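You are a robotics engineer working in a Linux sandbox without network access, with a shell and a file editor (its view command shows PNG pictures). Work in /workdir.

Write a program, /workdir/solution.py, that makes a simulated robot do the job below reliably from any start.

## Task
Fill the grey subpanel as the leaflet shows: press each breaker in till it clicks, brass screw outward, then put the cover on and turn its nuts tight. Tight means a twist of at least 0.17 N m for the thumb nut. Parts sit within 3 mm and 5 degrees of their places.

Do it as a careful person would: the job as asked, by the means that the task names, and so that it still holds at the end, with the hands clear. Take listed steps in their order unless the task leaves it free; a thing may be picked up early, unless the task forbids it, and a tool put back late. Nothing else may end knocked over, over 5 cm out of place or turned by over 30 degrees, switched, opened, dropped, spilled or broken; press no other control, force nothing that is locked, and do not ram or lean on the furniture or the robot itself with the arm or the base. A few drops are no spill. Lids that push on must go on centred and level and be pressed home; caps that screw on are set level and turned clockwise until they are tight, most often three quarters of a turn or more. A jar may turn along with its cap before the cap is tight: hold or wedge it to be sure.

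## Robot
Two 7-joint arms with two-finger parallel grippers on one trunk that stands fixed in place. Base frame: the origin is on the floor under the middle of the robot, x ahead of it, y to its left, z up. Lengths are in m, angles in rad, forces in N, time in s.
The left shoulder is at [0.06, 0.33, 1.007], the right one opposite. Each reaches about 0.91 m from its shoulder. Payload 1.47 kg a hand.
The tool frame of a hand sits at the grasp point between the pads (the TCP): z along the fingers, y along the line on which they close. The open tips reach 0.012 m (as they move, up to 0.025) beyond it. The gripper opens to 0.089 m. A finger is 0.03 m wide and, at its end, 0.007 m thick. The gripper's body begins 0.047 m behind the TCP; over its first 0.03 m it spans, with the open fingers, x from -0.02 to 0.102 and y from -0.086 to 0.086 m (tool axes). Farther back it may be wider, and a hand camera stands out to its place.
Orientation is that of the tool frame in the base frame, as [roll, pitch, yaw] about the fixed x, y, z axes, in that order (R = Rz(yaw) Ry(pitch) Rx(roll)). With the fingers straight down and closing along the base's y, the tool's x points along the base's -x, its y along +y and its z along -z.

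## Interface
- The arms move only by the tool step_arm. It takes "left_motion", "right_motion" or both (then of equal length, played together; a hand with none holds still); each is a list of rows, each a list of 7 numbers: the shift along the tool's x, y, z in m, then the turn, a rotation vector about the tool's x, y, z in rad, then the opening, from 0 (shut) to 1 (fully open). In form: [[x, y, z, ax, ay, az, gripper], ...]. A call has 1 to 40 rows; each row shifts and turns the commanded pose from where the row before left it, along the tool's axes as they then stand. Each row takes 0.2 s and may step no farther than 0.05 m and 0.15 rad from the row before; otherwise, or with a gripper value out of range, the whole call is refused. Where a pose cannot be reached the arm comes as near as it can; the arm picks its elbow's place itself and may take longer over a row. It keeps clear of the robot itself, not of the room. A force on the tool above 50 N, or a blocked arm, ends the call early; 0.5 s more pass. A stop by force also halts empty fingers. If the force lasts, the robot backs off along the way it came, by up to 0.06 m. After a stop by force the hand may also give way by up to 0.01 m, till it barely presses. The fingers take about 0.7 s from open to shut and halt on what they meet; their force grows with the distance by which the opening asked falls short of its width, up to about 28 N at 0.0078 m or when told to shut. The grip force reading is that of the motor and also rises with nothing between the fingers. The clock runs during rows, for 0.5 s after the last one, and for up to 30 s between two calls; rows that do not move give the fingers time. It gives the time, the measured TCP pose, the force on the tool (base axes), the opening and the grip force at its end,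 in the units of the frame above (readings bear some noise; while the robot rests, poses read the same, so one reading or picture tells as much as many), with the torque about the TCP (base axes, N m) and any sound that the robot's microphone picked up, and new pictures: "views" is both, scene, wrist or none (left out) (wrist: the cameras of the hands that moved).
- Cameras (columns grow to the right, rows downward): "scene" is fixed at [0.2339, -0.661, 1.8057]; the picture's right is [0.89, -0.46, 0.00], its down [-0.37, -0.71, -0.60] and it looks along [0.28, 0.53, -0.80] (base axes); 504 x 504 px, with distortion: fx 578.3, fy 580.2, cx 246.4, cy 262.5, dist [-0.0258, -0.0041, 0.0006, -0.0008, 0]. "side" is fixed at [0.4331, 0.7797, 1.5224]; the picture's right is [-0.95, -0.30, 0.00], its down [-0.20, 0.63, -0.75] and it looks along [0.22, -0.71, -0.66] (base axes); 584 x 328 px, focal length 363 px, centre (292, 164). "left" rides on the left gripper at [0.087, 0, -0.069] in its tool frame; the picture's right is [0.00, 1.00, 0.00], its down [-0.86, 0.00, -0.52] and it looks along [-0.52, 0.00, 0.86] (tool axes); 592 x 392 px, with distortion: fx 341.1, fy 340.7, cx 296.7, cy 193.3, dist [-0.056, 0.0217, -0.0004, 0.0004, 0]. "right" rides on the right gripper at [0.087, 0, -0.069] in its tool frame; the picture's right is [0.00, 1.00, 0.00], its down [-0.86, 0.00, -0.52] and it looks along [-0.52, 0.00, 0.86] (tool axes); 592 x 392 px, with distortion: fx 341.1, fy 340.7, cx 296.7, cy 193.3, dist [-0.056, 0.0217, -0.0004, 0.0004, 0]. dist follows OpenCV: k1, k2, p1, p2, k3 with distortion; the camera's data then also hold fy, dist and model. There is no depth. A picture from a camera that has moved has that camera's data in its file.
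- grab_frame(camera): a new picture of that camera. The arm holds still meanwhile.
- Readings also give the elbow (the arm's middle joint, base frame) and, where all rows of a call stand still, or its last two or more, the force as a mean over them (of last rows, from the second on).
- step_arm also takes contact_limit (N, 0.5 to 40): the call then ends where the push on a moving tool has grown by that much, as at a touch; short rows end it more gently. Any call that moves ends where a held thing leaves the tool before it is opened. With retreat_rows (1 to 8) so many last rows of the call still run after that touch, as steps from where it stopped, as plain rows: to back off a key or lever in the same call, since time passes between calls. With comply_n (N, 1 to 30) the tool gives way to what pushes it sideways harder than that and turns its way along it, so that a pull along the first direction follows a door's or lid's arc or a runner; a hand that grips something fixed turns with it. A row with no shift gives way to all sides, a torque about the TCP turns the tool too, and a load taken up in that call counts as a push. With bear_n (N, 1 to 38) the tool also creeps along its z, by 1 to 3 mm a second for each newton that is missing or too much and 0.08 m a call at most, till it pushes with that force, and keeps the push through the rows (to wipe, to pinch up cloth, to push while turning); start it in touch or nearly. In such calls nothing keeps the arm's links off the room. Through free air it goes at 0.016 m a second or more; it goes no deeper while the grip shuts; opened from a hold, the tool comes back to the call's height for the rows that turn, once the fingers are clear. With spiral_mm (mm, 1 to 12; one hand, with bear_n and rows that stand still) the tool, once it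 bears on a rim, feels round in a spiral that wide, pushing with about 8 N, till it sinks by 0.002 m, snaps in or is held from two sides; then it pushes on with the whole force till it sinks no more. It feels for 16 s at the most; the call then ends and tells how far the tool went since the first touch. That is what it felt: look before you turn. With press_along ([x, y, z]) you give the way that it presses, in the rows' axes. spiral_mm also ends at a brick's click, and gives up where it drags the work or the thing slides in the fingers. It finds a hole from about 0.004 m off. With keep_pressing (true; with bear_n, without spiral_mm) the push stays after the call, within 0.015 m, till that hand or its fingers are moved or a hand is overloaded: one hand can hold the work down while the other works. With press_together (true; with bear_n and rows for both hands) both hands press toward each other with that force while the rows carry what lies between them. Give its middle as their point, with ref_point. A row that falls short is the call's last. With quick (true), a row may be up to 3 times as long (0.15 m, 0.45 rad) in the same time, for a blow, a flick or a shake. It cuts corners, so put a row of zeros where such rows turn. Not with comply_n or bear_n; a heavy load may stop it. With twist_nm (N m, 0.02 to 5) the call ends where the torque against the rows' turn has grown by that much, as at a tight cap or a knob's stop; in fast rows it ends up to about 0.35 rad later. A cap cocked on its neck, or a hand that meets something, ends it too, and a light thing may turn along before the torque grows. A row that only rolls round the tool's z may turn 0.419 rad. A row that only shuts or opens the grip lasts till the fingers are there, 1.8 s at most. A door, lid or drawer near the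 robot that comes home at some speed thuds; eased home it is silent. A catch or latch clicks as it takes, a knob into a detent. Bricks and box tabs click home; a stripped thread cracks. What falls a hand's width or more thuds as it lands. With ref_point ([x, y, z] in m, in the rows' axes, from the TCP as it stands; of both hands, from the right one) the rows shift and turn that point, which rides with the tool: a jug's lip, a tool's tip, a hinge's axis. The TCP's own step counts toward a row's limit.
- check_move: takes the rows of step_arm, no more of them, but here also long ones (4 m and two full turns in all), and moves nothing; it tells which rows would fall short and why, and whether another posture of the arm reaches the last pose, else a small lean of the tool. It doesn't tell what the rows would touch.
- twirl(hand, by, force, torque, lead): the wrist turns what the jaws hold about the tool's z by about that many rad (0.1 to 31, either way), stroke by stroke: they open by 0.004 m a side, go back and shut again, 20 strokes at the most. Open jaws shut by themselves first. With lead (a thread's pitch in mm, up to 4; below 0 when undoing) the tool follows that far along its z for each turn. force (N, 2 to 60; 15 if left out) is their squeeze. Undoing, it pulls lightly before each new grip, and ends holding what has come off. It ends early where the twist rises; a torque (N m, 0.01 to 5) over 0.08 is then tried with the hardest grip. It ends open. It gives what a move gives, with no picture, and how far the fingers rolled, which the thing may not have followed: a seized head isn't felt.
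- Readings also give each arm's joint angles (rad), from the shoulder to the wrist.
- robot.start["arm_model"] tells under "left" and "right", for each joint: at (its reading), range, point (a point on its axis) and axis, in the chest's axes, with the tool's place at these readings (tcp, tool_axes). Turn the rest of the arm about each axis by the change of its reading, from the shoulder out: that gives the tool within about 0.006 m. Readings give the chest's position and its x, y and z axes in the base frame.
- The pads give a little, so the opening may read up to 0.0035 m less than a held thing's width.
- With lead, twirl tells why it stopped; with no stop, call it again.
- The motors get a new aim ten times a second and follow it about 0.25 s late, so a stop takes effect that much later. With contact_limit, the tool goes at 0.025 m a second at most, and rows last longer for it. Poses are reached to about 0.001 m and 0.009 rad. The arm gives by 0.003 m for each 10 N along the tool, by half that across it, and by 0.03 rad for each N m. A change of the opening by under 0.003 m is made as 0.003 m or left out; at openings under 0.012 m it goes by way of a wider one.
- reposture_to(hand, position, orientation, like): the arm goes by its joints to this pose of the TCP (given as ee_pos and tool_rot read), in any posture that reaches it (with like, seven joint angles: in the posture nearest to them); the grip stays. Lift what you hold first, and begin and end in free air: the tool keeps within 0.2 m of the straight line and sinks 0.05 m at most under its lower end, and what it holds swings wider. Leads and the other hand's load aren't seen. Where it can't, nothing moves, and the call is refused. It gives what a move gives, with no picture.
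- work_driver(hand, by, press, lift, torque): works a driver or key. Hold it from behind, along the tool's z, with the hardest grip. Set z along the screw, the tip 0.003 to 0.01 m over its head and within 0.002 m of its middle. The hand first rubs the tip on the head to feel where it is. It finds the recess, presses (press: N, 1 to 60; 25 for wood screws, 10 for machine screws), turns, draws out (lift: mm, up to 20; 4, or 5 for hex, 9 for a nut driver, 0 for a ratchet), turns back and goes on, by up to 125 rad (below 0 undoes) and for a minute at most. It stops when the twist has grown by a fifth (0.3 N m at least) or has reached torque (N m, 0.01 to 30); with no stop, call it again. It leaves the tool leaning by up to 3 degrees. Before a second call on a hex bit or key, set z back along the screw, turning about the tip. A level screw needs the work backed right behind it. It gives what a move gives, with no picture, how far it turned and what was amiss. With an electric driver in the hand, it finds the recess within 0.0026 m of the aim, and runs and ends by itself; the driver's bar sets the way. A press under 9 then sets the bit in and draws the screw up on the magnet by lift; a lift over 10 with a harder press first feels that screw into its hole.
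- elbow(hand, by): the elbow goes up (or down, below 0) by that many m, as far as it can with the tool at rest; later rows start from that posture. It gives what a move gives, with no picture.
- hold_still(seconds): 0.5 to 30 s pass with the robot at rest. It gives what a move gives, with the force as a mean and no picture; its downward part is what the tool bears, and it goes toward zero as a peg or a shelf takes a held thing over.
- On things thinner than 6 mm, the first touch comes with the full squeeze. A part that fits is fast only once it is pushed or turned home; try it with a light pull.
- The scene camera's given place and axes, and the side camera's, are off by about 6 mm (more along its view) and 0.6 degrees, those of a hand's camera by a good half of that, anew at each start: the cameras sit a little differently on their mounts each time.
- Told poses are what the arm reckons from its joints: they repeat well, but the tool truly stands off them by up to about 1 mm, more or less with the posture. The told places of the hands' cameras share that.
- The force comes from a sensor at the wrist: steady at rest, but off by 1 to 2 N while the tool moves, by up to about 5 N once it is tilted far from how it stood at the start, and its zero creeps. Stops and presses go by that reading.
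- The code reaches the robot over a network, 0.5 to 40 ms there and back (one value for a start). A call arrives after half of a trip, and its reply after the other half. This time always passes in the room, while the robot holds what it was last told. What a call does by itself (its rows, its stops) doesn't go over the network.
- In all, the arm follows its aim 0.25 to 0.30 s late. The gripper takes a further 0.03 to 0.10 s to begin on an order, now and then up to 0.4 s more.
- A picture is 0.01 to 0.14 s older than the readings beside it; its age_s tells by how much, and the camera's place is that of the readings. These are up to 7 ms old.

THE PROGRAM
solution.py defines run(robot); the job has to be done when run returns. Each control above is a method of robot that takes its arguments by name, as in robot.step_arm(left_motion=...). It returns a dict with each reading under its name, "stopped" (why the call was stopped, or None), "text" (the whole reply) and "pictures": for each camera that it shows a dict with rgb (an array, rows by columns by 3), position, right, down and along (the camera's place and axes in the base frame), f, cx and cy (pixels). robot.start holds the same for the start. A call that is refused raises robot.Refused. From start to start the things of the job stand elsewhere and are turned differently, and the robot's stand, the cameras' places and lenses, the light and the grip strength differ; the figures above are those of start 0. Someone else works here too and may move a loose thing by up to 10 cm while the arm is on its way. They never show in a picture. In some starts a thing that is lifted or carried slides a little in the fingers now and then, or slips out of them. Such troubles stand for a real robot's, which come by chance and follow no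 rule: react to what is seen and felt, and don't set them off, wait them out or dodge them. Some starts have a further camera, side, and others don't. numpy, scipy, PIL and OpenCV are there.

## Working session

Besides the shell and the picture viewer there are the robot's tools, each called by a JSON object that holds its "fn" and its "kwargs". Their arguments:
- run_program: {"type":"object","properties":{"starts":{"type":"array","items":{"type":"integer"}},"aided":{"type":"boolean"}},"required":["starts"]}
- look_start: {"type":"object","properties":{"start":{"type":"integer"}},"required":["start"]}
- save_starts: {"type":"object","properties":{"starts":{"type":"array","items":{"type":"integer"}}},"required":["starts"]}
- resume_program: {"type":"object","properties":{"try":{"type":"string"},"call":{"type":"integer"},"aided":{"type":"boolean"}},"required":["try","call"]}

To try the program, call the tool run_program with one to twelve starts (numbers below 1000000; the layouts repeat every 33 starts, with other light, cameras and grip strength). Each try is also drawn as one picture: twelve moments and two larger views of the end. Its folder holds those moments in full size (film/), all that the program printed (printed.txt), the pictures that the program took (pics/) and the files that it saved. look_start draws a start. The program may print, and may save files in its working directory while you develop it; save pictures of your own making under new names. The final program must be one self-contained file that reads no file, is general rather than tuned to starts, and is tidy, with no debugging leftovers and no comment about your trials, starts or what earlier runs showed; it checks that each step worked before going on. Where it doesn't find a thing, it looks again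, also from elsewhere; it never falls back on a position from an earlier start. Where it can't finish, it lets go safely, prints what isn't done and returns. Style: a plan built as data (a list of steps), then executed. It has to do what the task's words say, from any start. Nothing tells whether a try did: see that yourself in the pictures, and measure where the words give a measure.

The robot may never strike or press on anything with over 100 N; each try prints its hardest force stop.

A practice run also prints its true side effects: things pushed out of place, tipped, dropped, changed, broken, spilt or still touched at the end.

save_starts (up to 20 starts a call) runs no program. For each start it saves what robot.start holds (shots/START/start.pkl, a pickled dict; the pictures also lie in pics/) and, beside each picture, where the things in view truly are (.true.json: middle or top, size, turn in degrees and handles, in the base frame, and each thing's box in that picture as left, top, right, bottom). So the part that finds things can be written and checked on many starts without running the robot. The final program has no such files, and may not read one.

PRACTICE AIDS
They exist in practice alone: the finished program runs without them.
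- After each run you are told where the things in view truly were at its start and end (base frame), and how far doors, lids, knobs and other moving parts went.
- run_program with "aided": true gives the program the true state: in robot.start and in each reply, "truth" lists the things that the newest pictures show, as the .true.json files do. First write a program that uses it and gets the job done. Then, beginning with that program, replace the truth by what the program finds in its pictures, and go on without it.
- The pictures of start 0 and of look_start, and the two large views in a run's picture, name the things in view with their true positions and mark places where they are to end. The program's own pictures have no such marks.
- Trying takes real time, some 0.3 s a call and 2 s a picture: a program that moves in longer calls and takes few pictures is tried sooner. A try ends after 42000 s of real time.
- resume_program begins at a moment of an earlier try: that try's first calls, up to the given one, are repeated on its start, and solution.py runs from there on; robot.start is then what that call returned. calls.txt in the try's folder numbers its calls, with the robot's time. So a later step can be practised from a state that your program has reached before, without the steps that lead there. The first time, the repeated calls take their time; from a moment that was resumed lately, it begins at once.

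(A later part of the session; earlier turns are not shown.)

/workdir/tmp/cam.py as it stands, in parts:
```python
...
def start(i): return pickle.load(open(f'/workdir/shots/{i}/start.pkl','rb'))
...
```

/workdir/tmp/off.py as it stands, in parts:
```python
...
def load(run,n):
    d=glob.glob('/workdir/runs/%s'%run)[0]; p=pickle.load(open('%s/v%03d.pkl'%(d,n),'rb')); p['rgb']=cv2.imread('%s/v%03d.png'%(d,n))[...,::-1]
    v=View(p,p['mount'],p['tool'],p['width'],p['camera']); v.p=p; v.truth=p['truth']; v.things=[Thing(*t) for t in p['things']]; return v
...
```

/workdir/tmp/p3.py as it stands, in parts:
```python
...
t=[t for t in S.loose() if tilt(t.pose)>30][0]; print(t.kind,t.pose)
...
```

```bash
cd /workdir && sed -n 335,373p src/a_geometry.py; sed -n 1,40p src/b_vision.py; cat dev/log.py dev/restore.py dev/x2.py; ls dev tmp; cat tmp/off.py
```

```text
            room[which] = np.minimum((tips[..., 2] - self.height(tips, 1)).min(1),
                                     (rest[..., 2] - self.height(rest, 7)).min(1) - 3 * MM)
        return room


# ---------------------------------------------------------------- the gripper

FULLY_OPEN = 0.0888
CAMERA = np.array([0.087, 0, -0.069])
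GAZE_LEAN = 31
GAZE = place(spin(Y, -GAZE_LEAN), Z)
DOWN = spin(X, 180)
PAD_HALF = 0.015


def tip(width):
    """How far the finger tips reach beyond the TCP at an opening."""
    return 0.025 - 0.013 * (max(width - 0.014, 0) / 0.075) ** 2.3


def finger_boxes(width):
    """Pad, backing, knuckle and link of both fingers, as ranges along the tool's axes."""
    parts = [(15, (0, 7), (0, 42)), (9, (0, 13), (9, 50)), (12, (3, 22), (37, 70)), (12, (8, 45), (52, 72))]
    return [(both(half) * MM, side * (width / 2 + np.array(out) * MM), tip(width) - np.array(back) * MM)
            for side in (-1, 1) for half, out, back in parts]


@cache
def hand_points(millimetres):
    """Points on the finger tips, and on the rest of the hand with its camera and wrist, at an opening."""
    def skin(boxes, step):
        clouds = [grid(*(np.linspace(a, b, int(abs(b - a) / step) + 2) for a, b in ranges)) for ranges in boxes]
        return np.vstack([c[((c == c.min(0)) | (c == c.max(0))).any(1)] for c in clouds])

    boxes = finger_boxes(millimetres * MM)
    body = skin([((-0.02, 0.102), both(0.086), (-0.047, -0.077))], 0.014)
    wrist = ring(0, 0, 55, np.arange(-260, -76, 26), 18) * MM
    stroke = tip((millimetres - 9) * MM) - tip(millimetres * MM)
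    return skin(boxes[0:2] + boxes[4:6], 0.004) + stroke * Z, np.vstack([skin(boxes[2:4] + boxes[6:8], 0.01), body, wrist])
# ---------------------------------------------------------------- vision

BINS = 8
NOWHERE = np.zeros((0, 3, 3)), np.zeros((0, 3))

# How far a pose may be expected to shift (m) and turn (rad) in a fit, axis by axis.
FLAT = np.array([0.01, 0.01, 0.0006, 0.002, 0.002, 0.2])
LEVEL = np.array([0.01, 0.01, 0.01, 0.002, 0.002, 0.2])
FREE = np.array([0.01, 0.01, 0.01, 0.2, 0.2, 0.2])
FIXED = np.array([0.001, 0.001, 0.0005, 0.002, 0.002, 0.004])
HELD = np.array([0.002, 0.0005, 0.0003, 0.006, 0.008, 0.004])
SLIDING = np.array([0.01, 0.0006, 0.01, 0.008, 0.2, 0.004])
SIDEWAYS = np.array([0.002, 0.005, 0.002, 0.0001, 0.0001, 0.0001])


class View:
    """An undistorted picture of a hand camera. The mount, shared by its pictures, corrects the told pose."""

    def __init__(self, picture, mount, tool, width, camera=None):
        self.mount, self.tool, self.camera = mount, tool, camera
        self.told = shift(picture["position"])
        axes = np.array([picture[name] for name in ("right", "down", "along")]).T
        self.told[:3, :3] = Rotation.from_matrix(axes).as_matrix()
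        self.focal = np.array([picture["f"], picture.get("fy", picture["f"])])
        self.middle = np.array([picture["cx"], picture["cy"]])
        lens = np.array([[self.focal[0], 0, self.middle[0]], [0, self.focal[1], self.middle[1]], [0, 0, 1]])
        rgb = np.asarray(picture["rgb"], np.float32)
        self.size = np.array(rgb.shape[1::-1])
        maps = cv2.initUndistortRectifyMap(lens, np.array(picture.get("dist", np.zeros(5)), float), None, lens,
                                           tuple(self.size), cv2.CV_32FC1)
        rgb = cv2.remap(rgb, *maps, cv2.INTER_CUBIC, borderMode=cv2.BORDER_REPLICATE)
        self.rgb = cv2.GaussianBlur(rgb.clip(0, 255), (0, 0), 0.6)
        self.fingers = [place(tool, grid(*ranges)) for ranges in finger_boxes(width)]

    @property
    def pose(self):
        return self.told @ self.mount

    @property
    def eye(self):


# ======== development logging (not part of the program)
import pickle, sys, os, time, traceback
np.set_printoptions(precision=1, suppress=True, linewidth=200)
U = np.array([1000, 1000, 1000, 57.3, 57.3, 57.3])
D = dict(clock=0, n=0, truth=None, t0=time.time(), calls=0, job=None)
def L(*a): print('%5.0f c%d' % (D['clock'], D['calls']), *a)
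def wrap(cls, name):
    def deco(f):
        old = getattr(cls, name); setattr(cls, name, lambda self, *a, **k: f(old, self, *a, **k))
    return deco
class Spy:
    def __init__(s, r): s.r = r; s.start = r.start; s.Refused = r.Refused
    def __getattr__(s, n):
        def call(**k):
            D['calls'] += 1; prev = D.get('prev', s.start)
            try: o = getattr(s.r, n)(**k)
            except s.r.Refused as e: L('   REFUSED', n, str(e)[:200]); raise
            D['clock'] = o.get('clock', D['clock']); D['truth'] = o.get('truth', D['truth']); D['last'] = o
            if n == 'check_move' and 'short' in o['text'] and any('short' in q for q in o): L('   check', o['text'][:170])
            if n == 'reposture_to': L('   REPOSTURE', o.get('stopped'), k['hand'], np.degrees(prev[k['hand'] + '_joint angles']).round(), '>', np.degrees(o[k['hand'] + '_joint angles']).round())
            if 'clock' in o and n != 'check_move': D['prev'] = o
            if o.get('heard') or (o.get('stopped') and not k.get('contact_limit') and not k.get('twist_nm')) or 'left the' in str(o.get('stopped')): L('   !', o.get('heard') or '', str(o.get('stopped') or '')[:110])
            return o
        return call
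def vs_truth(t):
    c = [u for u in D['truth'] or [] if t.kind in u['name']]
    if not c: return ''
    u = min(c, key=lambda u: norm(u['centre'] - t.centre)); return 'truth%s tilt %s' % ((u['centre'] - t.centre) * 1000, u['tilt'])
@wrap(Arm, 'look')
def _(old, a):
    before = a.pose; v = old(a); D['n'] += 1; D.setdefault('drift', []).append(norm((a.pose - before)[:3, 3]) * 1000); p = dict(D['last']['pictures'][a.name]); cv2.imwrite('v%03d.png' % D['n'], np.asarray(p.pop('rgb'))[..., ::-1])
    p.update(tool=a.pose, width=a.width, truth=D['last'].get('truth'), mount=a.mount.copy(), camera=a.name, datums=a.scene.datums, level=a.scene.level, hold=a.hold, calls=D['calls'], things=[(t.kind, t.pose, t.fitted, t.held) for t in a.scene.things])
    pickle.dump(p, open('v%03d.pkl' % D['n'], 'wb')); return v
@wrap(Job, 'carry_out')
def _(old, j, step):
    L('STEP', step.words, 'real %.0f' % (time.time() - D['t0'])); D['step'] = step
    pickle.dump(dict(index=PLAN.index(step), things=[(t.kind, t.pose, t.fitted) for t in j.scene.things], datums=j.scene.datums, level=j.scene.level, mounts=[a.mount for a in j.arms], worktop=j.planner.worktop, battens=j.planner.battens and j.planner.battens.pose, middles=[a.middle for a in j.arms]), open('state%d.pkl' % D['calls'], 'wb'))
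    return old(j, step)
@wrap(Job, 'recover')
def _(old, j):
    L(' RECOVER', j.attempt, 'v%d' % D['n']); old(j); L(' recovered; missing', dict(j.scene.missing()))
@wrap(Scene, 'calibrate')
def _(old, s, views):
    try: old(s, views)
    finally: L(' calib', offset(np.eye(4), s.panel.pose) * U, offset(np.eye(4), views[0].mount) * U, '%.2f' % evidence(s.panel, views)[0])
@wrap(Scene, 'credible')
def _(old, s, t, views, least):
    r = old(s, t, views, least)
    if r and D['step'].kind: L('  v%d found' % D['n'], t.kind, t.centre * 1000, 'tilt %.0f trust %.2f/%.1f' % (tilt(t.pose), trust(t, views, s.things), least), vs_truth(t), 'real %.0f' % (time.time() - D['t0']))
    return r
@wrap(Arm, 'centre_on_pads')
def _(old, a, v): old(a, v); L(' middle %.2f' % (a.middle[1, 3] * 1000))
@wrap(Scene, 'sight_cover')
def _(old, s, v):
    old(s, v); c = [t for t in s.things if t.kind == 'cover'][0]; L('  cover at', offset(np.eye(4), inv(s.panel.pose) @ c.pose) * U, 'e%.2f' % evidence(c, [v], s.others(c))[0])
@wrap(Scene, 'follow_held')
def _(old, s, t, v):
    p = t.pose; old(s, t, v); d = offset(p, t.pose, t.shape.centre) * U
    L('  v%d' % D['n'], 'SLID' if norm(d) > 2.5 else 'held', t.kind, d, 'e%.2f c%.2f s%.2f' % evidence(t, [v], s.others(t)), 'tilt %.1f' % tilt(t.pose), vs_truth(t))
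@wrap(Job, 'caught')
def _(old, j, a):
    D['F'] = []; r = old(j, a); L('  caught', r, D.pop('F')); return r
@wrap(Job, 'feel_for')
def _(old, j, *a): r = old(j, *a); L('  felt', r[0].name, '%.1f' % (r[1] * 1000)); return r
@wrap(Arm, 'twist')
def _(old, a, p): r = old(a, p); L('   twist %.3f' % r, 'F', a.force, 'g', D['last'][a.name + '_grasp_force'], 'turn %.0f' % a.winding(a.pose)[1]); return r
_w = Job.wrench
def _ww(*a): r = _w(*a); L('  wrench %.2f' % r); return r
Job.wrench = staticmethod(_ww)
@wrap(Scene, 'forget')
def _(old, s, t): L('  forget', t.kind, t.centre * 1000, vs_truth(t)); old(s, t)
@wrap(Scene, 'follow')
def _(old, s, t, views, give=FLAT):
    p = t.pose; r = old(s, t, views, give); name = {id(FLAT): 'flat', id(FREE): 'free', id(LEVEL): 'level'}.get(id(give), 'other')
    x = ''
    if D['step'].kind and norm(t.pose[:3, 3] - (s.panel.pose @ D['step'].seat)[:3, 3]) < .015: x = 'seat%s' % (offset(np.eye(4), inv(s.panel.pose @ D['step'].seat) @ t.pose) * U)
    L('  v%d follow' % D['n'], name, t.kind, 'ok' if r else 'FAILED', offset(p, t.pose, t.shape.centre) * U, 'e%.2f c%.2f s%.2f' % evidence(t, views, s.others(t)), x, vs_truth(t)); return r
@wrap(Scene, 'sight_panel')
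def _(old, s, v):
    old(s, v); L('  v%d panel' % D['n'], offset(s.datums[v.camera], s.panel.pose) * U, 'e%.2f' % evidence(s.panel, [v], s.things)[0])
@wrap(Job, 'pick')
def _(old, j, h):
    T = h.thing.pose @ h.grasp['hold']; G = h.goal @ h.grasp['hold']
    L(' HOP', h.thing.kind, h.thing.centre * 1000, 'tilt %.0f' % tilt(h.thing.pose), h.arm.name, 'final' if h.final else 'stage %s tilt %.0f' % (h.goal[:2, 3] * 1000, tilt(h.goal)), 'c%.1f w%.0f/%.0f lean %.0f>%.0f wind %.0f>%.0f slack %.0f>%.0f' % (h.cost, h.grasp['width'] * 1e3, h.grasp['opening'] * 1e3, 180 - tilt(T), 180 - tilt(G), h.arm.winding(T)[1], h.arm.winding(G)[1], h.arm.slack(T) * 1e3, h.arm.slack(G) * 1e3))
    old(j, h)
@wrap(Arm, 'touch')
def _(old, a, goal, *k):
    r = old(a, goal, *k); x = ''
    if a.load and D['step'].kind: x = 'seat%s' % (offset(np.eye(4), inv(a.scene.panel.pose @ D['step'].seat) @ a.load.pose) * U)
    L('  touch', 'HIT' if r else 'free', (a.pose - goal)[:3, 3] * 1000, 'F', a.force, x, 'q', a.joints.round().astype(int)); return r
@wrap(Job, 'let_go')
def _(old, j, a):
    L('  let go seat', offset(np.eye(4), inv(a.scene.panel.pose @ D['step'].seat) @ a.load.pose) * U, 'F', a.force); return old(j, a)
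@wrap(Arm, 'read')
def _(old, a, o):
    if 'snap' in str(o.get('heard')): L('  snap after F', a.force, 'now', np.array(o[a.name + '_wrist_force']))
    if 'torque grew' in str(o.get('stopped')): L('   twist stop', o['stopped'][:20])
    old(a, o)
    if 'F' in D: D['F'].append(round(float(a.force @ a.pose[:3, 1]), 1))
def run(robot):
    sys.stdout = open('log.txt', 'w', buffering=1)
    try:
        job = Job(Spy(robot)); D['job'] = job; plan = globals().get('prepare', lambda j: PLAN)(job)
        undone = list(itertools.dropwhile(job.carry_out, plan)); job.finish()
        L('END', [s.words for s in undone][:1], len(undone), 'drift', np.percentile(D['drift'], [50, 90, 100]), 'real %.0f' % (time.time() - D['t0']), 'cpu %.0f' % time.process_time(), 'rss', __import__('resource').getrusage(0).ru_maxrss // 1024)
    except Exception:
        traceback.print_exc(file=sys.stdout); undone = ['crash']
    sys.stdout = sys.__stdout__; print('undone', len(undone))
def restore(j, run, state, view=None):
    d = '/workdir/runs/%s/' % run; p = pickle.load(open(d + 'state%d.pkl' % state, 'rb')); s = j.scene
    things = p['things'] if view is None else pickle.load(open(d + 'v%03d.pkl' % view, 'rb'))['things']
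    s.things = [Thing(*t[:3]) for t in things]; s.panel = s.things[0]; s.datums = p['datums']; s.level = p['level']
    for a, m in zip(j.arms, p['mounts']): a.mount[:] = m
    for a, m in zip(j.arms, p.get('middles', [np.eye(4)] * 2)): a.middle = m; a.pose = a.aim = a.pose @ m
    j.planner.worktop = p['worktop']; j.planner.battens = Thing('cover', p['battens'])
    D['calls'] = state; D['n'] = 500
    return p['index']
def prepare(j):
    i = restore(j, '020_start202', 838)
    a = j.arms[1]; m = shift(0, -0.3 * MM, 0); a.middle = m; a.pose = a.aim = a.pose @ m
    return PLAN[i:]
dev:
base0.py
base1.py
dbg0.py
e1.py
e10.py
e11.py
e12.py
e13.py
e14.py
e2.py
e3.py
e4.py
e5.py
e6.py
e7.py
e8.py
e9.py
kin0.py
log.py
m0.py
restore.py
x1.py
x2.py

tmp:
a.png
b.png
ba.py
cal.pkl
cal2.pkl
cam.py
d1.py
d2.py
d3.py
efit.py
fitbrk.py
fitcov.py
fitpanel.py
he0.pkl
k1.py
lg.sh
lh.sh
lib.py
mem.log
mem.sh
mounts18.pkl
o1
o1.txt
o2
o2.txt
obs.pkl
off.py
p1.out
p1.py
p2.py
p3.py
panelpar.pkl
q1.py
q2.py
q3.py
q4.py
q5.py
q6.py
q7.py
q8.py
s1.py
s2.py
s3.py
sheet.py
src_020
st.py
t1.py
t10.py
t11.py
t12.py
t13.py
t14.py
t15.py
t16.py
t17.py
t18.py
t19.py
t2.py
t20.py
t21.py
t22.py
t23.py
t24.py
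t25.py
t3.py
t4.py
t5.py
t6.py
t7.py
t8.py
t9.py
things200.pkl
things201.pkl
things202.pkl
things203.pkl
things204.pkl
things205.pkl
things206.pkl
things207.pkl
things208.pkl
things209.pkl
truth.py
v.py
v1.py
v2.py
w200.pkl
w201.pkl
w202.pkl
w203.pkl
w204.pkl
w205.pkl
w206.pkl
w207.pkl
w208.pkl
w209.pkl
import sys,pickle,glob,time
exec(open('/workdir/src/a_geometry.py').read()+open('/workdir/src/b_vision.py').read()+open('/workdir/src/c_scene.py').read())
np.set_printoptions(precision=2,suppress=True,linewidth=170)
def mk(f,mount,w=FULLY_OPEN):
    p=pickle.load(open(f,'rb')); v=View(p,mount,p['tool'],p.get('width',w),f.split('/')[-1][0]); v.truth=p.get('truth'); return v
def draw(v,things,s=2,others=()):
    im=cv2.resize(v.rgb.astype(np.uint8),None,fx=s,fy=s,interpolation=cv2.INTER_CUBIC)
    for t in things:
        m=v.match(t,[o for o in others if o is not t],2.5)
        if not len(m[0]): continue
        P,miss,_=v.misfit(t.pose,m)
        for u,ok in zip(v.project(P),(m[3]>0)&(abs(miss)<1.2)): cv2.circle(im,tuple(((u+.5)*s-.5).round().astype(int)),1+(s>2),(255,0,255) if ok else (0,255,255),-1)
    return im
def sheet(ims,cols,name='a.png'):
    ims=list(ims)
    while len(ims)%cols: ims.append(ims[0]*0)
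    cv2.imwrite('/workdir/tmp/'+name,np.vstack([np.hstack(ims[r:r+cols]) for r in range(0,len(ims),cols)])[...,::-1])
def load(run,n):
    d=glob.glob('/workdir/runs/%s'%run)[0]; p=pickle.load(open('%s/v%03d.pkl'%(d,n),'rb')); p['rgb']=cv2.imread('%s/v%03d.png'%(d,n))[...,::-1]
    v=View(p,p['mount'],p['tool'],p['width'],p['camera']); v.p=p; v.truth=p['truth']; v.things=[Thing(*t) for t in p['things']]; return v
def crop(v,im,point,half,s):
    u=((v.project(np.array(point))+.5)*s).astype(int); h=half*s; im=np.pad(im,((h,h),(h,h),(0,0))); u=u.clip(0,v.size*s); return im[u[1]:u[1]+2*h,u[0]:u[0]+2*h]
```

```bash
cd /workdir && ls runs | tail -30; grep -h "SLID" runs/02[0-3]*/log.txt | cut -c1-220 | head -60; cat tmp/lg.sh tmp/lh.sh
```

```text
016_start103
016_start104
017_start105
017_start106
017_start107
017_start108
018_start200
018_start201
018_start202
018_start203
018_start204
018_start205
018_start206
018_start207
018_start208
018_start209
019_start200
019_start206
020_start200
020_start201
020_start202
020_start203
021_start200
022_start202
023_start200
023_start201
023_start203
023_start204
023_start205
023_start206
  219 c106   v27 SLID double [-0.1  0.1 -4.1  0.   2.2  0.1] e0.97 c0.92 s0.30 tilt 2.3 truth[-0.   0.5  0.1] tilt 2
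  778 c391   v78 SLID red [  0.7   0.2 -18.    0.1   0.2  -0. ] e0.94 c0.83 s0.30 tilt 0.2 truth[0.3 0.4 0.6] tilt 0
  828 c426   v84 SLID blue [ 0.4 -0.7 -5.3 -1.5  0.1 -0.2] e0.94 c0.83 s0.29 tilt 1.4 truth[0.2 0.1 0.9] tilt 1
  626 c380   v71 SLID blue [-0.7  0.5 -2.3 -2.  -0.1  0. ] e0.92 c0.98 s0.22 tilt 2.1 truth[ 0.5  0.6 -0.6] tilt 2
  965 c567   v106 SLID blue [  0.1  25.7 -10.8   1.6   0.    0.2] e0.93 c0.90 s0.24 tilt 1.5 truth[-0.1 -0.3  0.2] tilt 0
 1893 c792   v195 SLID blue [-1.  -0.5 -3.5 -0.3 -0.6 -0.8] e0.80 c0.86 s0.30 tilt 0.8 truth[ 1.3  1.3 -0. ] tilt 1
 2648 c1235   v244 SLID nut [-3.8 -0.6 -6.4 -0.9  9.7 -0. ] e1.00 c0.91 s0.16 tilt 9.8 truth[-230.6  109.   -75.5] tilt 180
 3047 c1513   v264 SLID nut [ 7.6 -2.9  0.8 -0.9 -2.5 -0. ] e0.96 c0.83 s0.31 tilt 92.6 truth[-7.   2.8 -1. ] tilt 90
  682 c364   v72 SLID red [ 0.4  0.2 -4.6 -0.  -2.3 -0. ] e0.92 c0.87 s0.26 tilt 2.0 truth[-0.5 -0.5 -0.7] tilt 2
  954 c567   v101 SLID blue [ 0.4 -0.3 -4.4  0.  -2.8 -0. ] e0.92 c0.80 s0.27 tilt 3.0 truth[ 0.5 -0.8 -0.4] tilt 3
 1943 c1152   v152 SLID nut [ 2.1 -1.8  9.   2.9  3.3 -0. ] e0.85 c0.63 s0.31 tilt 176.0 truth[-1.6  4.  -8.6] tilt 180
 1977 c1169   v155 SLID nut [-0.  -0.3  6.  -5.6 14.7  0.1] e0.78 c0.70 s0.32 tilt 164.0 truth[-0.5 -0.2 -6.7] tilt 180
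 2047 c1201   v161 SLID nut [  2.4   1.7   6.  -20.1  23.1  -0.2] e0.69 c0.89 s0.31 tilt 149.4 truth[-2.6 -1.7 -6.3] tilt 179
  599 c384   v70 SLID red [-1.9 -0.2 -1.   0.2  2.4 -0.2] e0.85 c0.83 s0.23 tilt 2.7 truth[ 1.1 -1.2  0.4] tilt 0
 1069 c454   v109 SLID red [-1.3 -0.4 -7.4 -0.   3.3  0.1] e0.86 c0.87 s0.22 tilt 3.3 truth[ 0.3  0.7 -0.5] tilt 3
 1145 c501   v118 SLID blue [ -2.1  -0.7 -19.6  -0.5   0.3  -0.4] e0.88 c0.84 s0.30 tilt 0.6 truth[-0.2  0.3 -0.1] tilt 2
#!/bin/bash
# brief log
grep -vE "follow (flat|free|level) [a-z]+ ok|  v[0-9]+ (panel|held)|touch free|touch HIT|let go|   twist|  felt|snap|cover at" "$1" | cut -c1-${2:-190}
#!/bin/bash
tmp/lg.sh $1 ${2:-150} | grep -vE "REPOSTURE|calib|middle|caught True|wrench" | awk '/STEP|HOP/{a[n++%3]=$0; next} {for(i=(n>1?n-1:0);i<n;i++) print a[i%3]; n=0; print}' | sed 's/press the //; s/; the commanded pose is now the measured one//'
```

```bash
cd /workdir && grep -h -B3 -A6 "slipped" runs/023*/log.txt | cut -c1-200 | head -220
```

```text
  615 c324   v64 follow flat blue ok [ 0.6  1.1 -0.6  0.1  0.  -0. ] e0.95 c0.90 s0.28  truth[ 0.1 -0.1  0.9] tilt 0
  620 c326   touch free [-0.2  0.1  0.1] F [ 1.2 -0.3  0.1]  q [-14  51   7  78   1  27 -14]
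  623 c329    !  stopped in row 4 (right hand): the held thing left the tool; the commanded pose is now the measured one
press the red breaker into slot 4 of the near row: the red slipped from the fingers
  623 c329  RECOVER 1 v64
  624 c330   forget red [ 800.4 -425.7  874.9] truth[  5.6 -15.3 -98.9] tilt 0
  636 c336   v67 follow flat blue ok [ 1.1  1.5  0.3 -0.  -0.   0.8] e0.97 c0.86 s0.40  truth[-1.1 -0.3  1. ] tilt 0
  636 c336   v67 found red [ 805.3 -440.9  775. ] tilt 0 trust 0.85/0.6 truth[ 0.7 -0.1  1. ] tilt 0 real 1100
  636 c336   forget red [ 805.3 -440.9  775. ] truth[ 0.7 -0.1  1. ] tilt 0
  681 c342    REPOSTURE None right [ 37. -21. -43. 123. -15.  73.   0.] > [ 15. -17. -25. 124.  -7.  72.  -7.]
--
 1082 c551   v109 follow flat blue ok [ 0.1  0.7  0.7  0.  -0.  -0. ] e0.93 c0.78 s0.34 seat[ 1.3  0.6  5.9 -3.8 -5.   0.9] truth[-0.4 -0.   0.8] tilt 7
 1085 c553   touch free [-0.7  0.7 -0.4] F [-0.7 -0.4  0.7]  q [ -1  53  30  70   1  58 -72]
 1089 c557    !  stopped in row 4 (right hand): the held thing left the tool; the commanded pose is now the measured one
press the blue breaker into slot 5 of the near row: the blue slipped from the fingers
 1089 c557  RECOVER 2 v109
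 1090 c558   forget blue [678.3 -36.6 821.2] truth[ -3.3   3.6 -30.2] tilt 11
 1102 c565    REPOSTURE None right [-20. -15.   6. 124.   2.  71. -15.] > [ 15. -17. -25. 124.  -8.  72.  -6.]
 1107 c567   v112 found blue [675.5 -32.9 789.6] tilt 11 trust 0.87/0.7 truth[-0.5 -0.1  1.4] tilt 11 real 1794
 1107 c567   forget blue [675.5 -32.9 789.6] truth[-0.5 -0.1  1.4] tilt 11
 1152 c573   v115 found blue [675.4 -33.  789.4] tilt 11 trust 0.85/0.7 truth[-0.4 -0.   1.6] tilt 11 real 1875
--
 1287 c653   v128 follow flat white ok [ 1.   0.9 -0.6  0.1  0.  -0.2] e0.95 c0.98 s0.34  truth[-0.9 -0.2  0.2] tilt 0
 1293 c656   touch free [-0.1 -0.3 -0.6] F [-0.9 -0.3 -0.5]  q [ 22  76 -72  52  56  95 131]
 1297 c659    ! thud stopped in row 7 (right hand): the held thing left the tool; the commanded pose is now the measured one
press the white breaker into slot 5 of the far row: the white slipped from the fingers
 1297 c659  RECOVER 1 v128
 1298 c660   forget white [ 704.3 -358.9  873.6] truth[-132.3  -15.1  -98.6] tilt 0
 1316 c666    REPOSTURE None right [  94.   34. -122.  122.   29.   79.  -39.] > [ 15. -17. -25. 124.  -8.  72.  -6.]
 1372 c681    REPOSTURE None left [  98.   31. -124.  122.   26.   78.  -36.] > [ 15. -17. -25. 124.  -8.  72.  -6.]
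 1381 c687   v139 follow flat white ok [-1.5 -0.1  0.8 -0.   0.   0.5] e0.83 c0.90 s1.13  truth[ 0.6 -0.1 -0.6] tilt 0
 1381 c687   v139 follow flat cover ok [-2.2  1.7  0.7 -0.1 -0.2  0.2] e0.92 c0.88 s2.10  truth[0.7 0.6 0.6] tilt 0
--
 2325 c1063   v227 follow flat nut ok [  2.    2.4   0.    0.   -0.  -16.7] e0.93 c0.91 s0.23  truth[-30.3 145.4   0.2] tilt 0
 2329 c1065   touch free [-0.5 -0.8 -0.5] F [-0.6 -1.  -0.3]  q [ 59  33 -21 122  41   4 -21]
 2334 c1070    !  stopped in row 4 (left hand): the held thing left the tool; the commanded pose is now the measured one
turn nut 2 tight: the nut slipped from the fingers
 2334 c1070  RECOVER 1 v227
 2335 c1071   forget nut [556.2  15.2 846.4] truth[ 18.8 -47.2 -99.4] tilt 180
 2353 c1077    REPOSTURE None left [ 114.  -38.  -94.   93.  142.  -85. -158.] > [ 14. -17. -24. 124.  -7.  72.  -7.]
 2358 c1079   v230 follow flat nut ok [ 1.7  0.4  0.1  0.   0.  19.7] e0.86 c0.87 s0.67  truth[-0.5 -1.3  0.7] tilt 0
 2358 c1079   v230 found nut [576.2 -31.6 747. ] tilt 180 trust 0.69/0.6 truth[-1.2 -0.4 -0. ] tilt 180 real 3692
 2358 c1079   forget nut [576.2 -31.6 747. ] truth[-1.2 -0.4 -0. ] tilt 180
--
  454 c254   v52 follow flat nut ok [-0.6  0.7  0.  -0.  -0.  -7.6] e0.96 c0.85 s0.23  truth[-18.1  96.2  -1.7] tilt 0
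  458 c256   touch free [-1.1  0.6  0.1] F [-1.3 -0.4  0.5]  q [ 51  18 -35 139  -6   4  31]
  462 c261    !  stopped in row 1 (right hand): the held thing left the tool; the commanded pose is now the measured one
press the red breaker into slot 6 of the far row: the red slipped from the fingers
  462 c261  RECOVER 1 v52
  463 c262   forget red [ 564.4 -201.7  814.8] truth[  6.6 -10.3 -39.8] tilt 0
  478 c269   v55 follow flat blue ok [-1.4  0.2  0.8  0.1 -0.1  0.4] e0.68 c0.74 s1.66  truth[ 1.3 -0.1 -1.3] tilt 0
  478 c269   v55 follow flat blue ok [-1.4 -0.5  0.2  0.   0.  -1. ] e0.78 c0.93 s0.25  truth[ 0.8 -0.6 -1.8] tilt 0
  478 c269   v55 follow flat white ok [-0.3 -1.3 -0.6 -0.1 -0.   0.2] e0.86 c0.93 s0.64  truth[ 0.1  1.3 -0. ] tilt 0
  478 c269   v55 follow flat white ok [-0.7 -1.2 -1.  -0.   0.  -0.6] e0.82 c0.91 s1.24  truth[ 0.6  0.2 -0. ] tilt 0
--
 1848 c1113   v143 follow flat nut ok [ -0.1  -1.1   0.1   0.    0.  -18.4] e0.87 c0.93 s0.22  truth[ 0.1  1.3 -1.4] tilt 0
 1853 c1116   touch free [-0.6  0.6  0.3] F [-0.1 -0.3  0. ]  q [ 36  26  -3 129  34   0 -31]
 1857 c1120    !  stopped in row 4 (left hand): the held thing left the tool; the commanded pose is now the measured one
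turn nut 4 tight: the nut slipped from the fingers
 1857 c1120  RECOVER 1 v143
 1858 c1121   forget nut [572.4  62.8 847.9] truth[ 47.6  37.2 -34.9] tilt 0
 1876 c1127    REPOSTURE None left [ 113.  -36.  -96.   93.  144.  -84. -160.] > [ 16. -17. -26. 124.  -8.  72.  -6.]
 1880 c1129   v146 found nut [511.3  32.7 747.4] tilt 180 trust 0.70/0.6 truth[ 0.7  1.3 -0.4] tilt 180 real 2907
 1880 c1129   forget nut [511.3  32.7 747.4] truth[ 0.7  1.3 -0.4] tilt 180
 1906 c1135    REPOSTURE None left [  39.   -5.   -2.  141.  127.   -8. -119.] > [ 14. -17. -24. 124.  -7.  72.  -7.]
--
  539 c184   v64 follow flat double ok [ 0.4 -0.3  0.1 -0.  -0.   0.1] e0.86 c0.91 s0.43  truth[-0.1 -0.8  0.6] tilt 0
  542 c185   touch free [-0.4  0.2 -0.3] F [-0.8 -0.4  0.3]  q [ -42   50   42   83  -18   80 -140]
  548 c188    ! thud stopped in row 9 (left hand): the held thing left the tool; the commanded pose is now the measured one
press the double breaker into slot 3 of the far row: the double slipped from the fingers
  548 c188  RECOVER 1 v64
  549 c189   forget double [633.5 289.  876.4] truth[ -19.5   42.  -100.4] tilt 0
  555 c191    REPOSTURE None left [-59. -20.  40. 123.  13.  73. -25.] > [ 15. -17. -25. 124.  -7.  72.  -7.]
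  569 c197    REPOSTURE None left [  25.   -1.  -19.  129.  168.   -9. -167.] > [ 14. -17. -24. 124.  -7.  72.  -7.]
  572 c199   v67 found double [614.1 331.5 775.2] tilt 0 trust 0.87/0.6 truth[-0.1 -0.5  0.8] tilt 0 real 1286
  572 c199   forget double [614.1 331.5 775.2] truth[-0.1 -0.5  0.8] tilt 0
--
  961 c422   v101 follow flat red ok [ 0.1 -0.1  0.3 -0.   0.  -0.1] e0.80 c0.94 s0.38  truth[ 0.5  0.9 -1.2] tilt 0
  966 c425   touch free [0.9 0.2 0.2] F [ 0.3 -0.2 -0.6]  q [  8  58  -4  63  24  39 -43]
  971 c429    !  stopped in row 5 (right hand): the held thing left the tool; the commanded pose is now the measured one
press the red breaker into slot 4 of the near row: the red slipped from the fingers
  971 c429  RECOVER 1 v101
  972 c430   forget red [ 804.1 -193.   875.8] truth[  -5.1   -2.  -123.8] tilt 90
  984 c436   v104 found red [ 798.1 -195.7  753. ] tilt 90 trust 0.76/0.6 truth[ 0.9  0.7 -1. ] tilt 90 real 1866
  984 c436   forget red [ 798.1 -195.7  753. ] truth[ 0.9  0.7 -1. ] tilt 90
 1026 c442   v107 found red [ 798.  -195.6  753. ] tilt 90 trust 0.73/0.6 truth[ 1.   0.6 -1. ] tilt 90 real 1927
 1026 c442  recovered; missing {}
```

```bash
cd /workdir && cat tmp/st.py; python tmp/st.py runs/023* runs/020* 2>&1 | cut -c1-200 | awk '/near/' | head -90
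```

```text
import re,glob,collections,sys
R=collections.defaultdict(list)
for f in sorted(sum([glob.glob('runs/%s_*/log.txt'%a) for a in sys.argv[1:]],[])):
    step=None; 
    for l in open(f):
        m=re.search(r'STEP press the (\w+) breaker into slot (\d) of the (\w+)',l)
        if m: step=m.groups()
        elif 'STEP' in l: step=None
        if not step: continue
        if 'HOP' in l: fin='final' in l; w=re.search(r' w(\d+)',l).group(1); hits=0; lean=re.search(r'lean \d+>(\d+)',l).group(1); arm='L' if 'left' in l else 'R'
        if 'touch HIT' in l and 'seat' in l: hits+=1
        if 'let go' in l and fin:
            v=[float(x) for x in re.search(r'seat ?\[([^]]*)\]',l).group(1).split()]; R[step].append('%s%s/%s h%.0f n%d'%(arm,w,lean,v[2],hits))
        if 'does not sit' in l: R[step][-1]+='!!'
for k,v in R.items(): print(*k,'|',' | '.join(v))
```

```bash
cd /workdir && cat tmp/p1.py tmp/p3.py; python - <<'E'
import pickle,glob,numpy as np
for f in sorted(glob.glob('tmp/things20*.pkl')):
    p=pickle.load(open(f,'rb'))
    try:
        T=p['things'] if isinstance(p,dict) else p
        print(f, [(np.round(t[1][:2,3]*1000).astype(int).tolist()) for t in T if t[0]=='nut'])
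    except Exception as e: print(f,type(p),e)
E
```

```text
import sys,pickle,time
sys.path.insert(0,'/workdir'); from solution import *
np.set_printoptions(precision=2,suppress=True,linewidth=170)
class R:
    start=pickle.load(open('/workdir/shots/0/start.pkl','rb')); Refused=RuntimeError
    def check_move(s,**k): return {}
Arm.get_ready=lambda a:None
for s in map(int,sys.argv[1:]):
    J=Job(R()); S=J.scene; S.things=[Thing(*t) for t in pickle.load(open(f'/workdir/tmp/things{s}.pkl','rb'))]; S.panel=S.things[0]; S.panel.fitted=True; J.planner.note_worktop(); out=[]
    for st in PLAN[2:]:
        for i in range(5):
            t0=time.time(); turns=range(0,360,15) if st.kind=='nut' else [0]
            h=J.planner.next_hop(S.loose(st.kind),[J.seat(st)@spin(Z,a) for a in turns],FITS[st.kind].drop); T=h.thing.pose@h.grasp['hold']; G=h.goal@h.grasp['hold']
            out.append('%s %s %s c%.1f w%.0f/%.0f lean%.0f wind%.0f>%.0f slack%.0f>%.0f %.0fs'%(h.thing.kind,h.arm.name[0],'F' if h.final else 'stage%s'%h.goal[:2,3],h.cost,h.grasp['width']*1e3,h.grasp['opening']*1e3,180-tilt(T),h.arm.winding(T)[1],h.arm.winding(G)[1],h.arm.slack(T)*1e3,h.arm.slack(G)*1e3,time.time()-t0))
            h.thing.pose=h.goal
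            if h.final: h.thing.fitted=True; break
        if st.kind in POLES:
            a,hold=J.planner.pressing(h.thing,J.handy(h.thing.centre)); G=h.goal@hold; out[-1]+=' press %s x%.0f lean%.0f wind%.0f'%(a.name[0],place(hold,[-.015,0,.025])[0]*1e3,180-tilt(G),a.winding(G)[1])
        if st.kind=='nut':
            a,hold,sw=J.planner.strokes(h.thing,J.seat(st)); out[-1]+=' strokes %s lean%.0f %.0f..%.0f'%(a.name[0],180-tilt(hold),sw[0],sw[-1])
    print(s,len(out),'hops'); print('\n'.join(out if len(sys.argv)==2 else [o for o in out if 'stage' in o]))
import sys,pickle,time
sys.path.insert(0,'/workdir'); from solution import *
np.set_printoptions(precision=2,suppress=True,linewidth=170)
class R:
    start=pickle.load(open('/workdir/shots/0/start.pkl','rb')); Refused=RuntimeError
    def check_move(s,**k): return {}
Arm.get_ready=lambda a:None
J=Job(R()); S=J.scene
p=pickle.load(open('/workdir/runs/020_start201/v045.pkl','rb'))
S.things=[Thing(*t) for t in p['things']]; S.panel=S.things[0]; S.level=p['level']; J.planner.note_worktop()
t=[t for t in S.loose() if tilt(t.pose)>30][0]; print(t.kind,t.pose)
t0=time.time();w=grasps(t,S); print(len(w),np.sort(w['cost'])[:10],time.time()-t0)
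h=J.planner.next_hop([t],[J.seat(PLAN[4])],0.027); print(h.cost,h.arm.name,h.final,h.grasp['width'],tilt(h.goal),tilt(t.pose@h.grasp['hold']),time.time()-t0)
tmp/things200.pkl [[565, 90], [547, -66], [555, 38], [532, -11]]
tmp/things201.pkl [[577, -139], [561, 72], [548, -73], [549, 8]]
tmp/things202.pkl [[553, -118], [559, 73], [569, -48], [554, 3]]
tmp/things203.pkl [[536, -39], [548, 59], [562, -88], [543, 7]]
tmp/things204.pkl [[533, 123], [549, -115], [534, 47], [557, -72]]
tmp/things205.pkl [[571, -119], [562, 64], [555, -63], [536, -3]]
tmp/things206.pkl [[553, 117], [536, -57], [549, -158], [566, 3]]
tmp/things207.pkl [[540, -108], [544, 84], [554, -34], [550, 16]]
tmp/things208.pkl [[568, -112], [532, 53], [559, -68], [562, -10]]
tmp/things209.pkl [[546, -32], [545, -81], [557, 52], [562, 10]]
```

```bash
cd /workdir && python tmp/st.py 023 020 | cut -c1-260; grep -h -B8 "does not sit" runs/023*/log.txt | grep -E "held|SLID|let go|follow|touch" | cut -c1-210
```

```text
main 1 near | L50/35 h-16 n0 | R50/25 h-1 n1 | R50/25 h-1 n3 | L50/25 h-0 n1 | L50/25 h0 n1 | L50/25 h0 n1 | L50/25 h1 n1 | L50/25 h0 n1 | L50/25 h0 n1 | L50/25 h0 n4 | L50/25 h1 n1 | L50/25 h1 n1
double 3 far | L50/20 h-0 n4 | L50/25 h0 n1 | L50/25 h0 n1 | L50/25 h0 n1 | L50/20 h0 n1 | L50/25 h0 n1 | L50/25 h0 n1 | L50/25 h0 n1 | L50/25 h0 n1
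double 7 far | L50/35 h0 n1 | L50/35 h0 n1 | R50/30 h0 n1 | R50/30 h0 n1 | R50/25 h0 n1 | R50/30 h0 n1 | R50/25 h0 n1 | L50/35 h0 n1
red 2 far | L25/20 h27 n0 | L25/25 h25 n0 | L25/25 h25 n0 | L25/25 h24 n0 | L25/25 h26 n0 | R25/25 h26 n0 | L25/25 h26 n0 | R25/25 h26 n0
red 6 far | R25/20 h27 n0 | R25/20 h24 n0 | R25/25 h27 n0!! | R25/25 h27 n0 | R25/20 h25 n0 | R25/25 h25 n0 | R25/25 h26 n0 | R25/20 h27 n0
red 4 near | R25/25 h0 n1 | R25/25 h0 n1 | R25/25 h-4 n1 | R25/25 h0 n1 | R25/25 h0 n1 | R25/25 h-0 n1 | R25/25 h-0 n1 | R25/25 h0 n1
red 3 near | R25/30 h27 n0 | R25/30 h28 n0 | R25/30 h10 n0 | R25/25 h30 n0 | R25/25 h23 n0 | R25/30 h27 n0 | R25/30 h26 n0
blue 1 far | L25/25 h26 n0 | R25/30 h27 n0 | L25/25 h26 n0 | L25/25 h24 n0 | L25/25 h27 n0 | L25/25 h27 n0 | L25/20 h26 n0
blue 7 near | R25/25 h-0 n1 | R25/25 h-13 n7 | R25/25 h0 n6 | R25/25 h0 n1 | R25/25 h0 n1 | R25/25 h0 n2 | R25/25 h-0 n2 | R25/25 h0 n1
blue 5 near | R25/30 h28 n0 | R25/25 h29 n0 | R25/30 h29 n0!! | R40/30 h0 n1 | R25/25 h29 n0 | R25/25 h25 n0 | R25/25 h28 n0 | R25/30 h28 n0
blue 8 near | R25/30 h26 n0 | R25/25 h23 n0!! | R40/10 h0 n1 | R25/30 h28 n0 | R25/25 h32 n0!! | R40/5 h-6 n1!! | R25/20 h11 n0 | R25/30 h22 n0 | R25/25 h31 n0 | R25/30 h28 n0
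white 5 far | R25/25 h25 n0 | R25/25 h24 n0 | R25/20 h24 n0 | R25/25 h26 n0 | R25/25 h25 n0 | R25/25 h25 n0 | R25/20 h25 n0
white 6 near | R25/30 h29 n0 | R25/30 h22 n0 | R25/25 h33 n0 | R25/30 h29 n0 | R25/30 h29 n0 | R25/30 h28 n0
  497 c287   touch free [-0.3 -0.2 -0.2] F [ 1.1  0.4 -0.6] seat[-0.4 -0.3 26.4 -0.   0.   0.2] q [ 38  48 -21  78   7  33  22]
  498 c288   v55 held red [-0.   0.1 -0.3  0.1  0.  -0.1] e0.87 c0.84 s0.31 tilt 0.2 truth[-0.  -0.2  1.2] tilt 0
  503 c293   let go seat [-0.4 -0.1 26.7  0.1  0.1  0.2] F [ 1.6 -0.2 -0.6]
  506 c296   v56 follow free red ok [ 0.3  0.4  0.2  3.8 -0.1  0.6] e0.76 c0.86 s0.54 seat[ 0.1  2.8  0.2  3.8 -0.1  0.5] truth[-0.7 -0.9  1.5] tilt 0
  971 c522   touch free [0.3 0.8 0.6] F [ 1.4 -0.2 -1. ] seat[ 0.2 -0.4 29.7  0.3 -0.3 -0. ] q [ 34  34  -8  99 -27  22  52]
  972 c523   v101 held blue [ 0.1 -0.1 -0.1  0.   0.  -0. ] e0.90 c0.85 s0.23 tilt 0.6 truth[-0.5 -0.4  0.8] tilt 0
  979 c530   let go seat [ 0.9  0.3 29.   0.5  0.1 -0. ] F [ 1.6 -0.2 -0.7]
  982 c533   v102 follow free blue ok [ 1.6 -2.6  5.6  4.1  5.1  0.9] e0.89 c0.59 s0.47 seat[ 1.5  0.1  6.  -4.1 -5.1  0.8] truth[-0.3 -0.3  0.7] tilt 7
  822 c514   touch free [-0.1  0.1  0.3] F [-1.  -1.1 -0.6] seat[-0.2 -0.2 32.3 -0.1  0.2  0.2] q [ 50  34 -31 106  16  22  12]
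  822 c515   v94 held blue [-0.3  0.2 -0.  -0.   0.1  0. ] e0.93 c0.91 s0.26 tilt 0.2 truth[ 0.9  0.6 -0.8] tilt 0
  822 c515   let go seat [-0.2 -0.2 32.4 -0.   0.1  0.2] F [-1.1 -1.1 -0.5]
  826 c518   v95 follow free blue FAILED [0. 0. 0. 0. 0. 0.] e0.31 c0.21 s0.37 seat[-0.   0.   0.1 -0.   0.   0. ] truth[  0.  -13.3  -1.3] tilt 28
  963 c565   touch HIT [-0.2  0.  10.5] F [-0.5 -0.1  0.4] seat[ 0.4  0.2  4.5  0.1 -0.2 -0.3] q [  2  45  23  78 -14  58 -64]
  965 c567   v106 SLID blue [  0.1  25.7 -10.8   1.6   0.    0.2] e0.93 c0.90 s0.24 tilt 1.5 truth[-0.1 -0.3  0.2] tilt 0
  972 c574   touch free [ 0.1  0.3 -0. ] F [-0.2  0.2 -1.1] seat[-0.2 -0.1 -6.1  0.1  0.1 -0.1] q [  1  43  23  80 -14  58 -65]
  972 c574   let go seat [-0.2 -0.1 -6.1  0.1  0.1 -0.1] F [-0.2  0.2 -1.1]
  974 c577   v107 follow free blue ok [ -2.  -28.9  -8.1  -0.4   0.4   2.1] e0.97 c0.76 s0.44  truth[ 0.7  0.5 -0.2] tilt 0
```

View /workdir/start0/pics/000_scene.png

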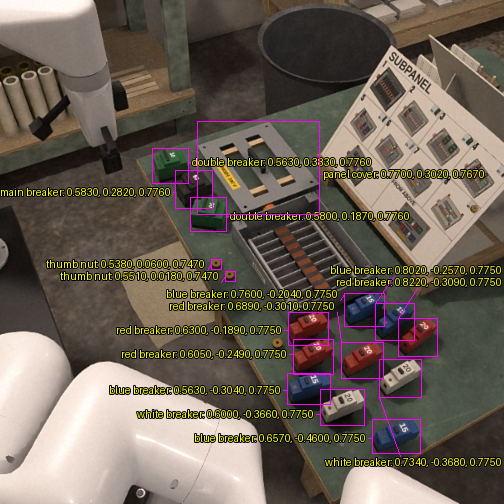

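```bash
cd /workdir && ls runs/023_start200 | grep -v "^v[0-9]" | head -50; ls runs/023_start200/film; cat runs/023_start200/printed.txt | tail; ls shots | head -50
```

```text
calls.txt
film
film.png
log.txt
pics
printed.txt
solution.py
state0.pkl
state138.pkl
state194.pkl
state249.pkl
state320.pkl
state381.pkl
state40.pkl
state415.pkl
state467.pkl
state508.pkl
state616.pkl
state649.pkl
state739.pkl
state84.pkl
00_0s.png
01_71s.png
02_158s.png
03_245s.png
04_389s.png
05_631s.png
06_879s.png
07_1143s.png
08_1424s.png
09_1800s.png
10_2251s.png
11_2655s.png
undone 6
0
1
10
11
12
13
14
15
16
17
18
19
2
20
21
22
23
24
25
26
27
28
29
3
30
31
32
4
5
6
7
8
9
```

```bash
cd /workdir && cat > tmp/top.py <<'E'
import pickle,numpy as np,cv2,sys
ims=[]
for s in sys.argv[1:]:
    st=pickle.load(open(f'shots/{s}/start.pkl','rb')); p=st['pictures']['scene']
    xs=np.arange(1.25,0.40,-0.002); ys=np.arange(0.65,-0.65,-0.002)
    P=np.stack([*np.meshgrid(xs,ys,indexing='ij'),np.full((len(xs),len(ys)),0.74)],-1)-np.array(p['position'])
    L=P@np.array([p['right'],p['down'],p['along']]).T
    u=(L[...,0]/L[...,2]*p['f']+p['cx']).astype(np.float32); v=(L[...,1]/L[...,2]*p['f']+p['cy']).astype(np.float32)
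    im=cv2.remap(np.asarray(p['rgb']),u,v,cv2.INTER_LINEAR).copy()
    for x in np.arange(0.5,1.25,0.1): r=int((1.25-x)/0.002); im[r,::6]=(255,255,0); cv2.putText(im,'%.1f'%x,(0,r),0,0.4,(255,255,0))
    for y in np.arange(-0.6,0.65,0.1): c=int((0.65-y)/0.002); im[::6,c]=(255,255,0); cv2.putText(im,'%.1f'%y,(c,12),0,0.35,(255,255,0))
    ims.append(im)
cv2.imwrite('tmp/a.png',np.vstack([np.hstack(ims[:2]),np.hstack(ims[2:4])])[...,::-1])
E
python tmp/top.py 0 2 8 15
```

```text
(no output)
```

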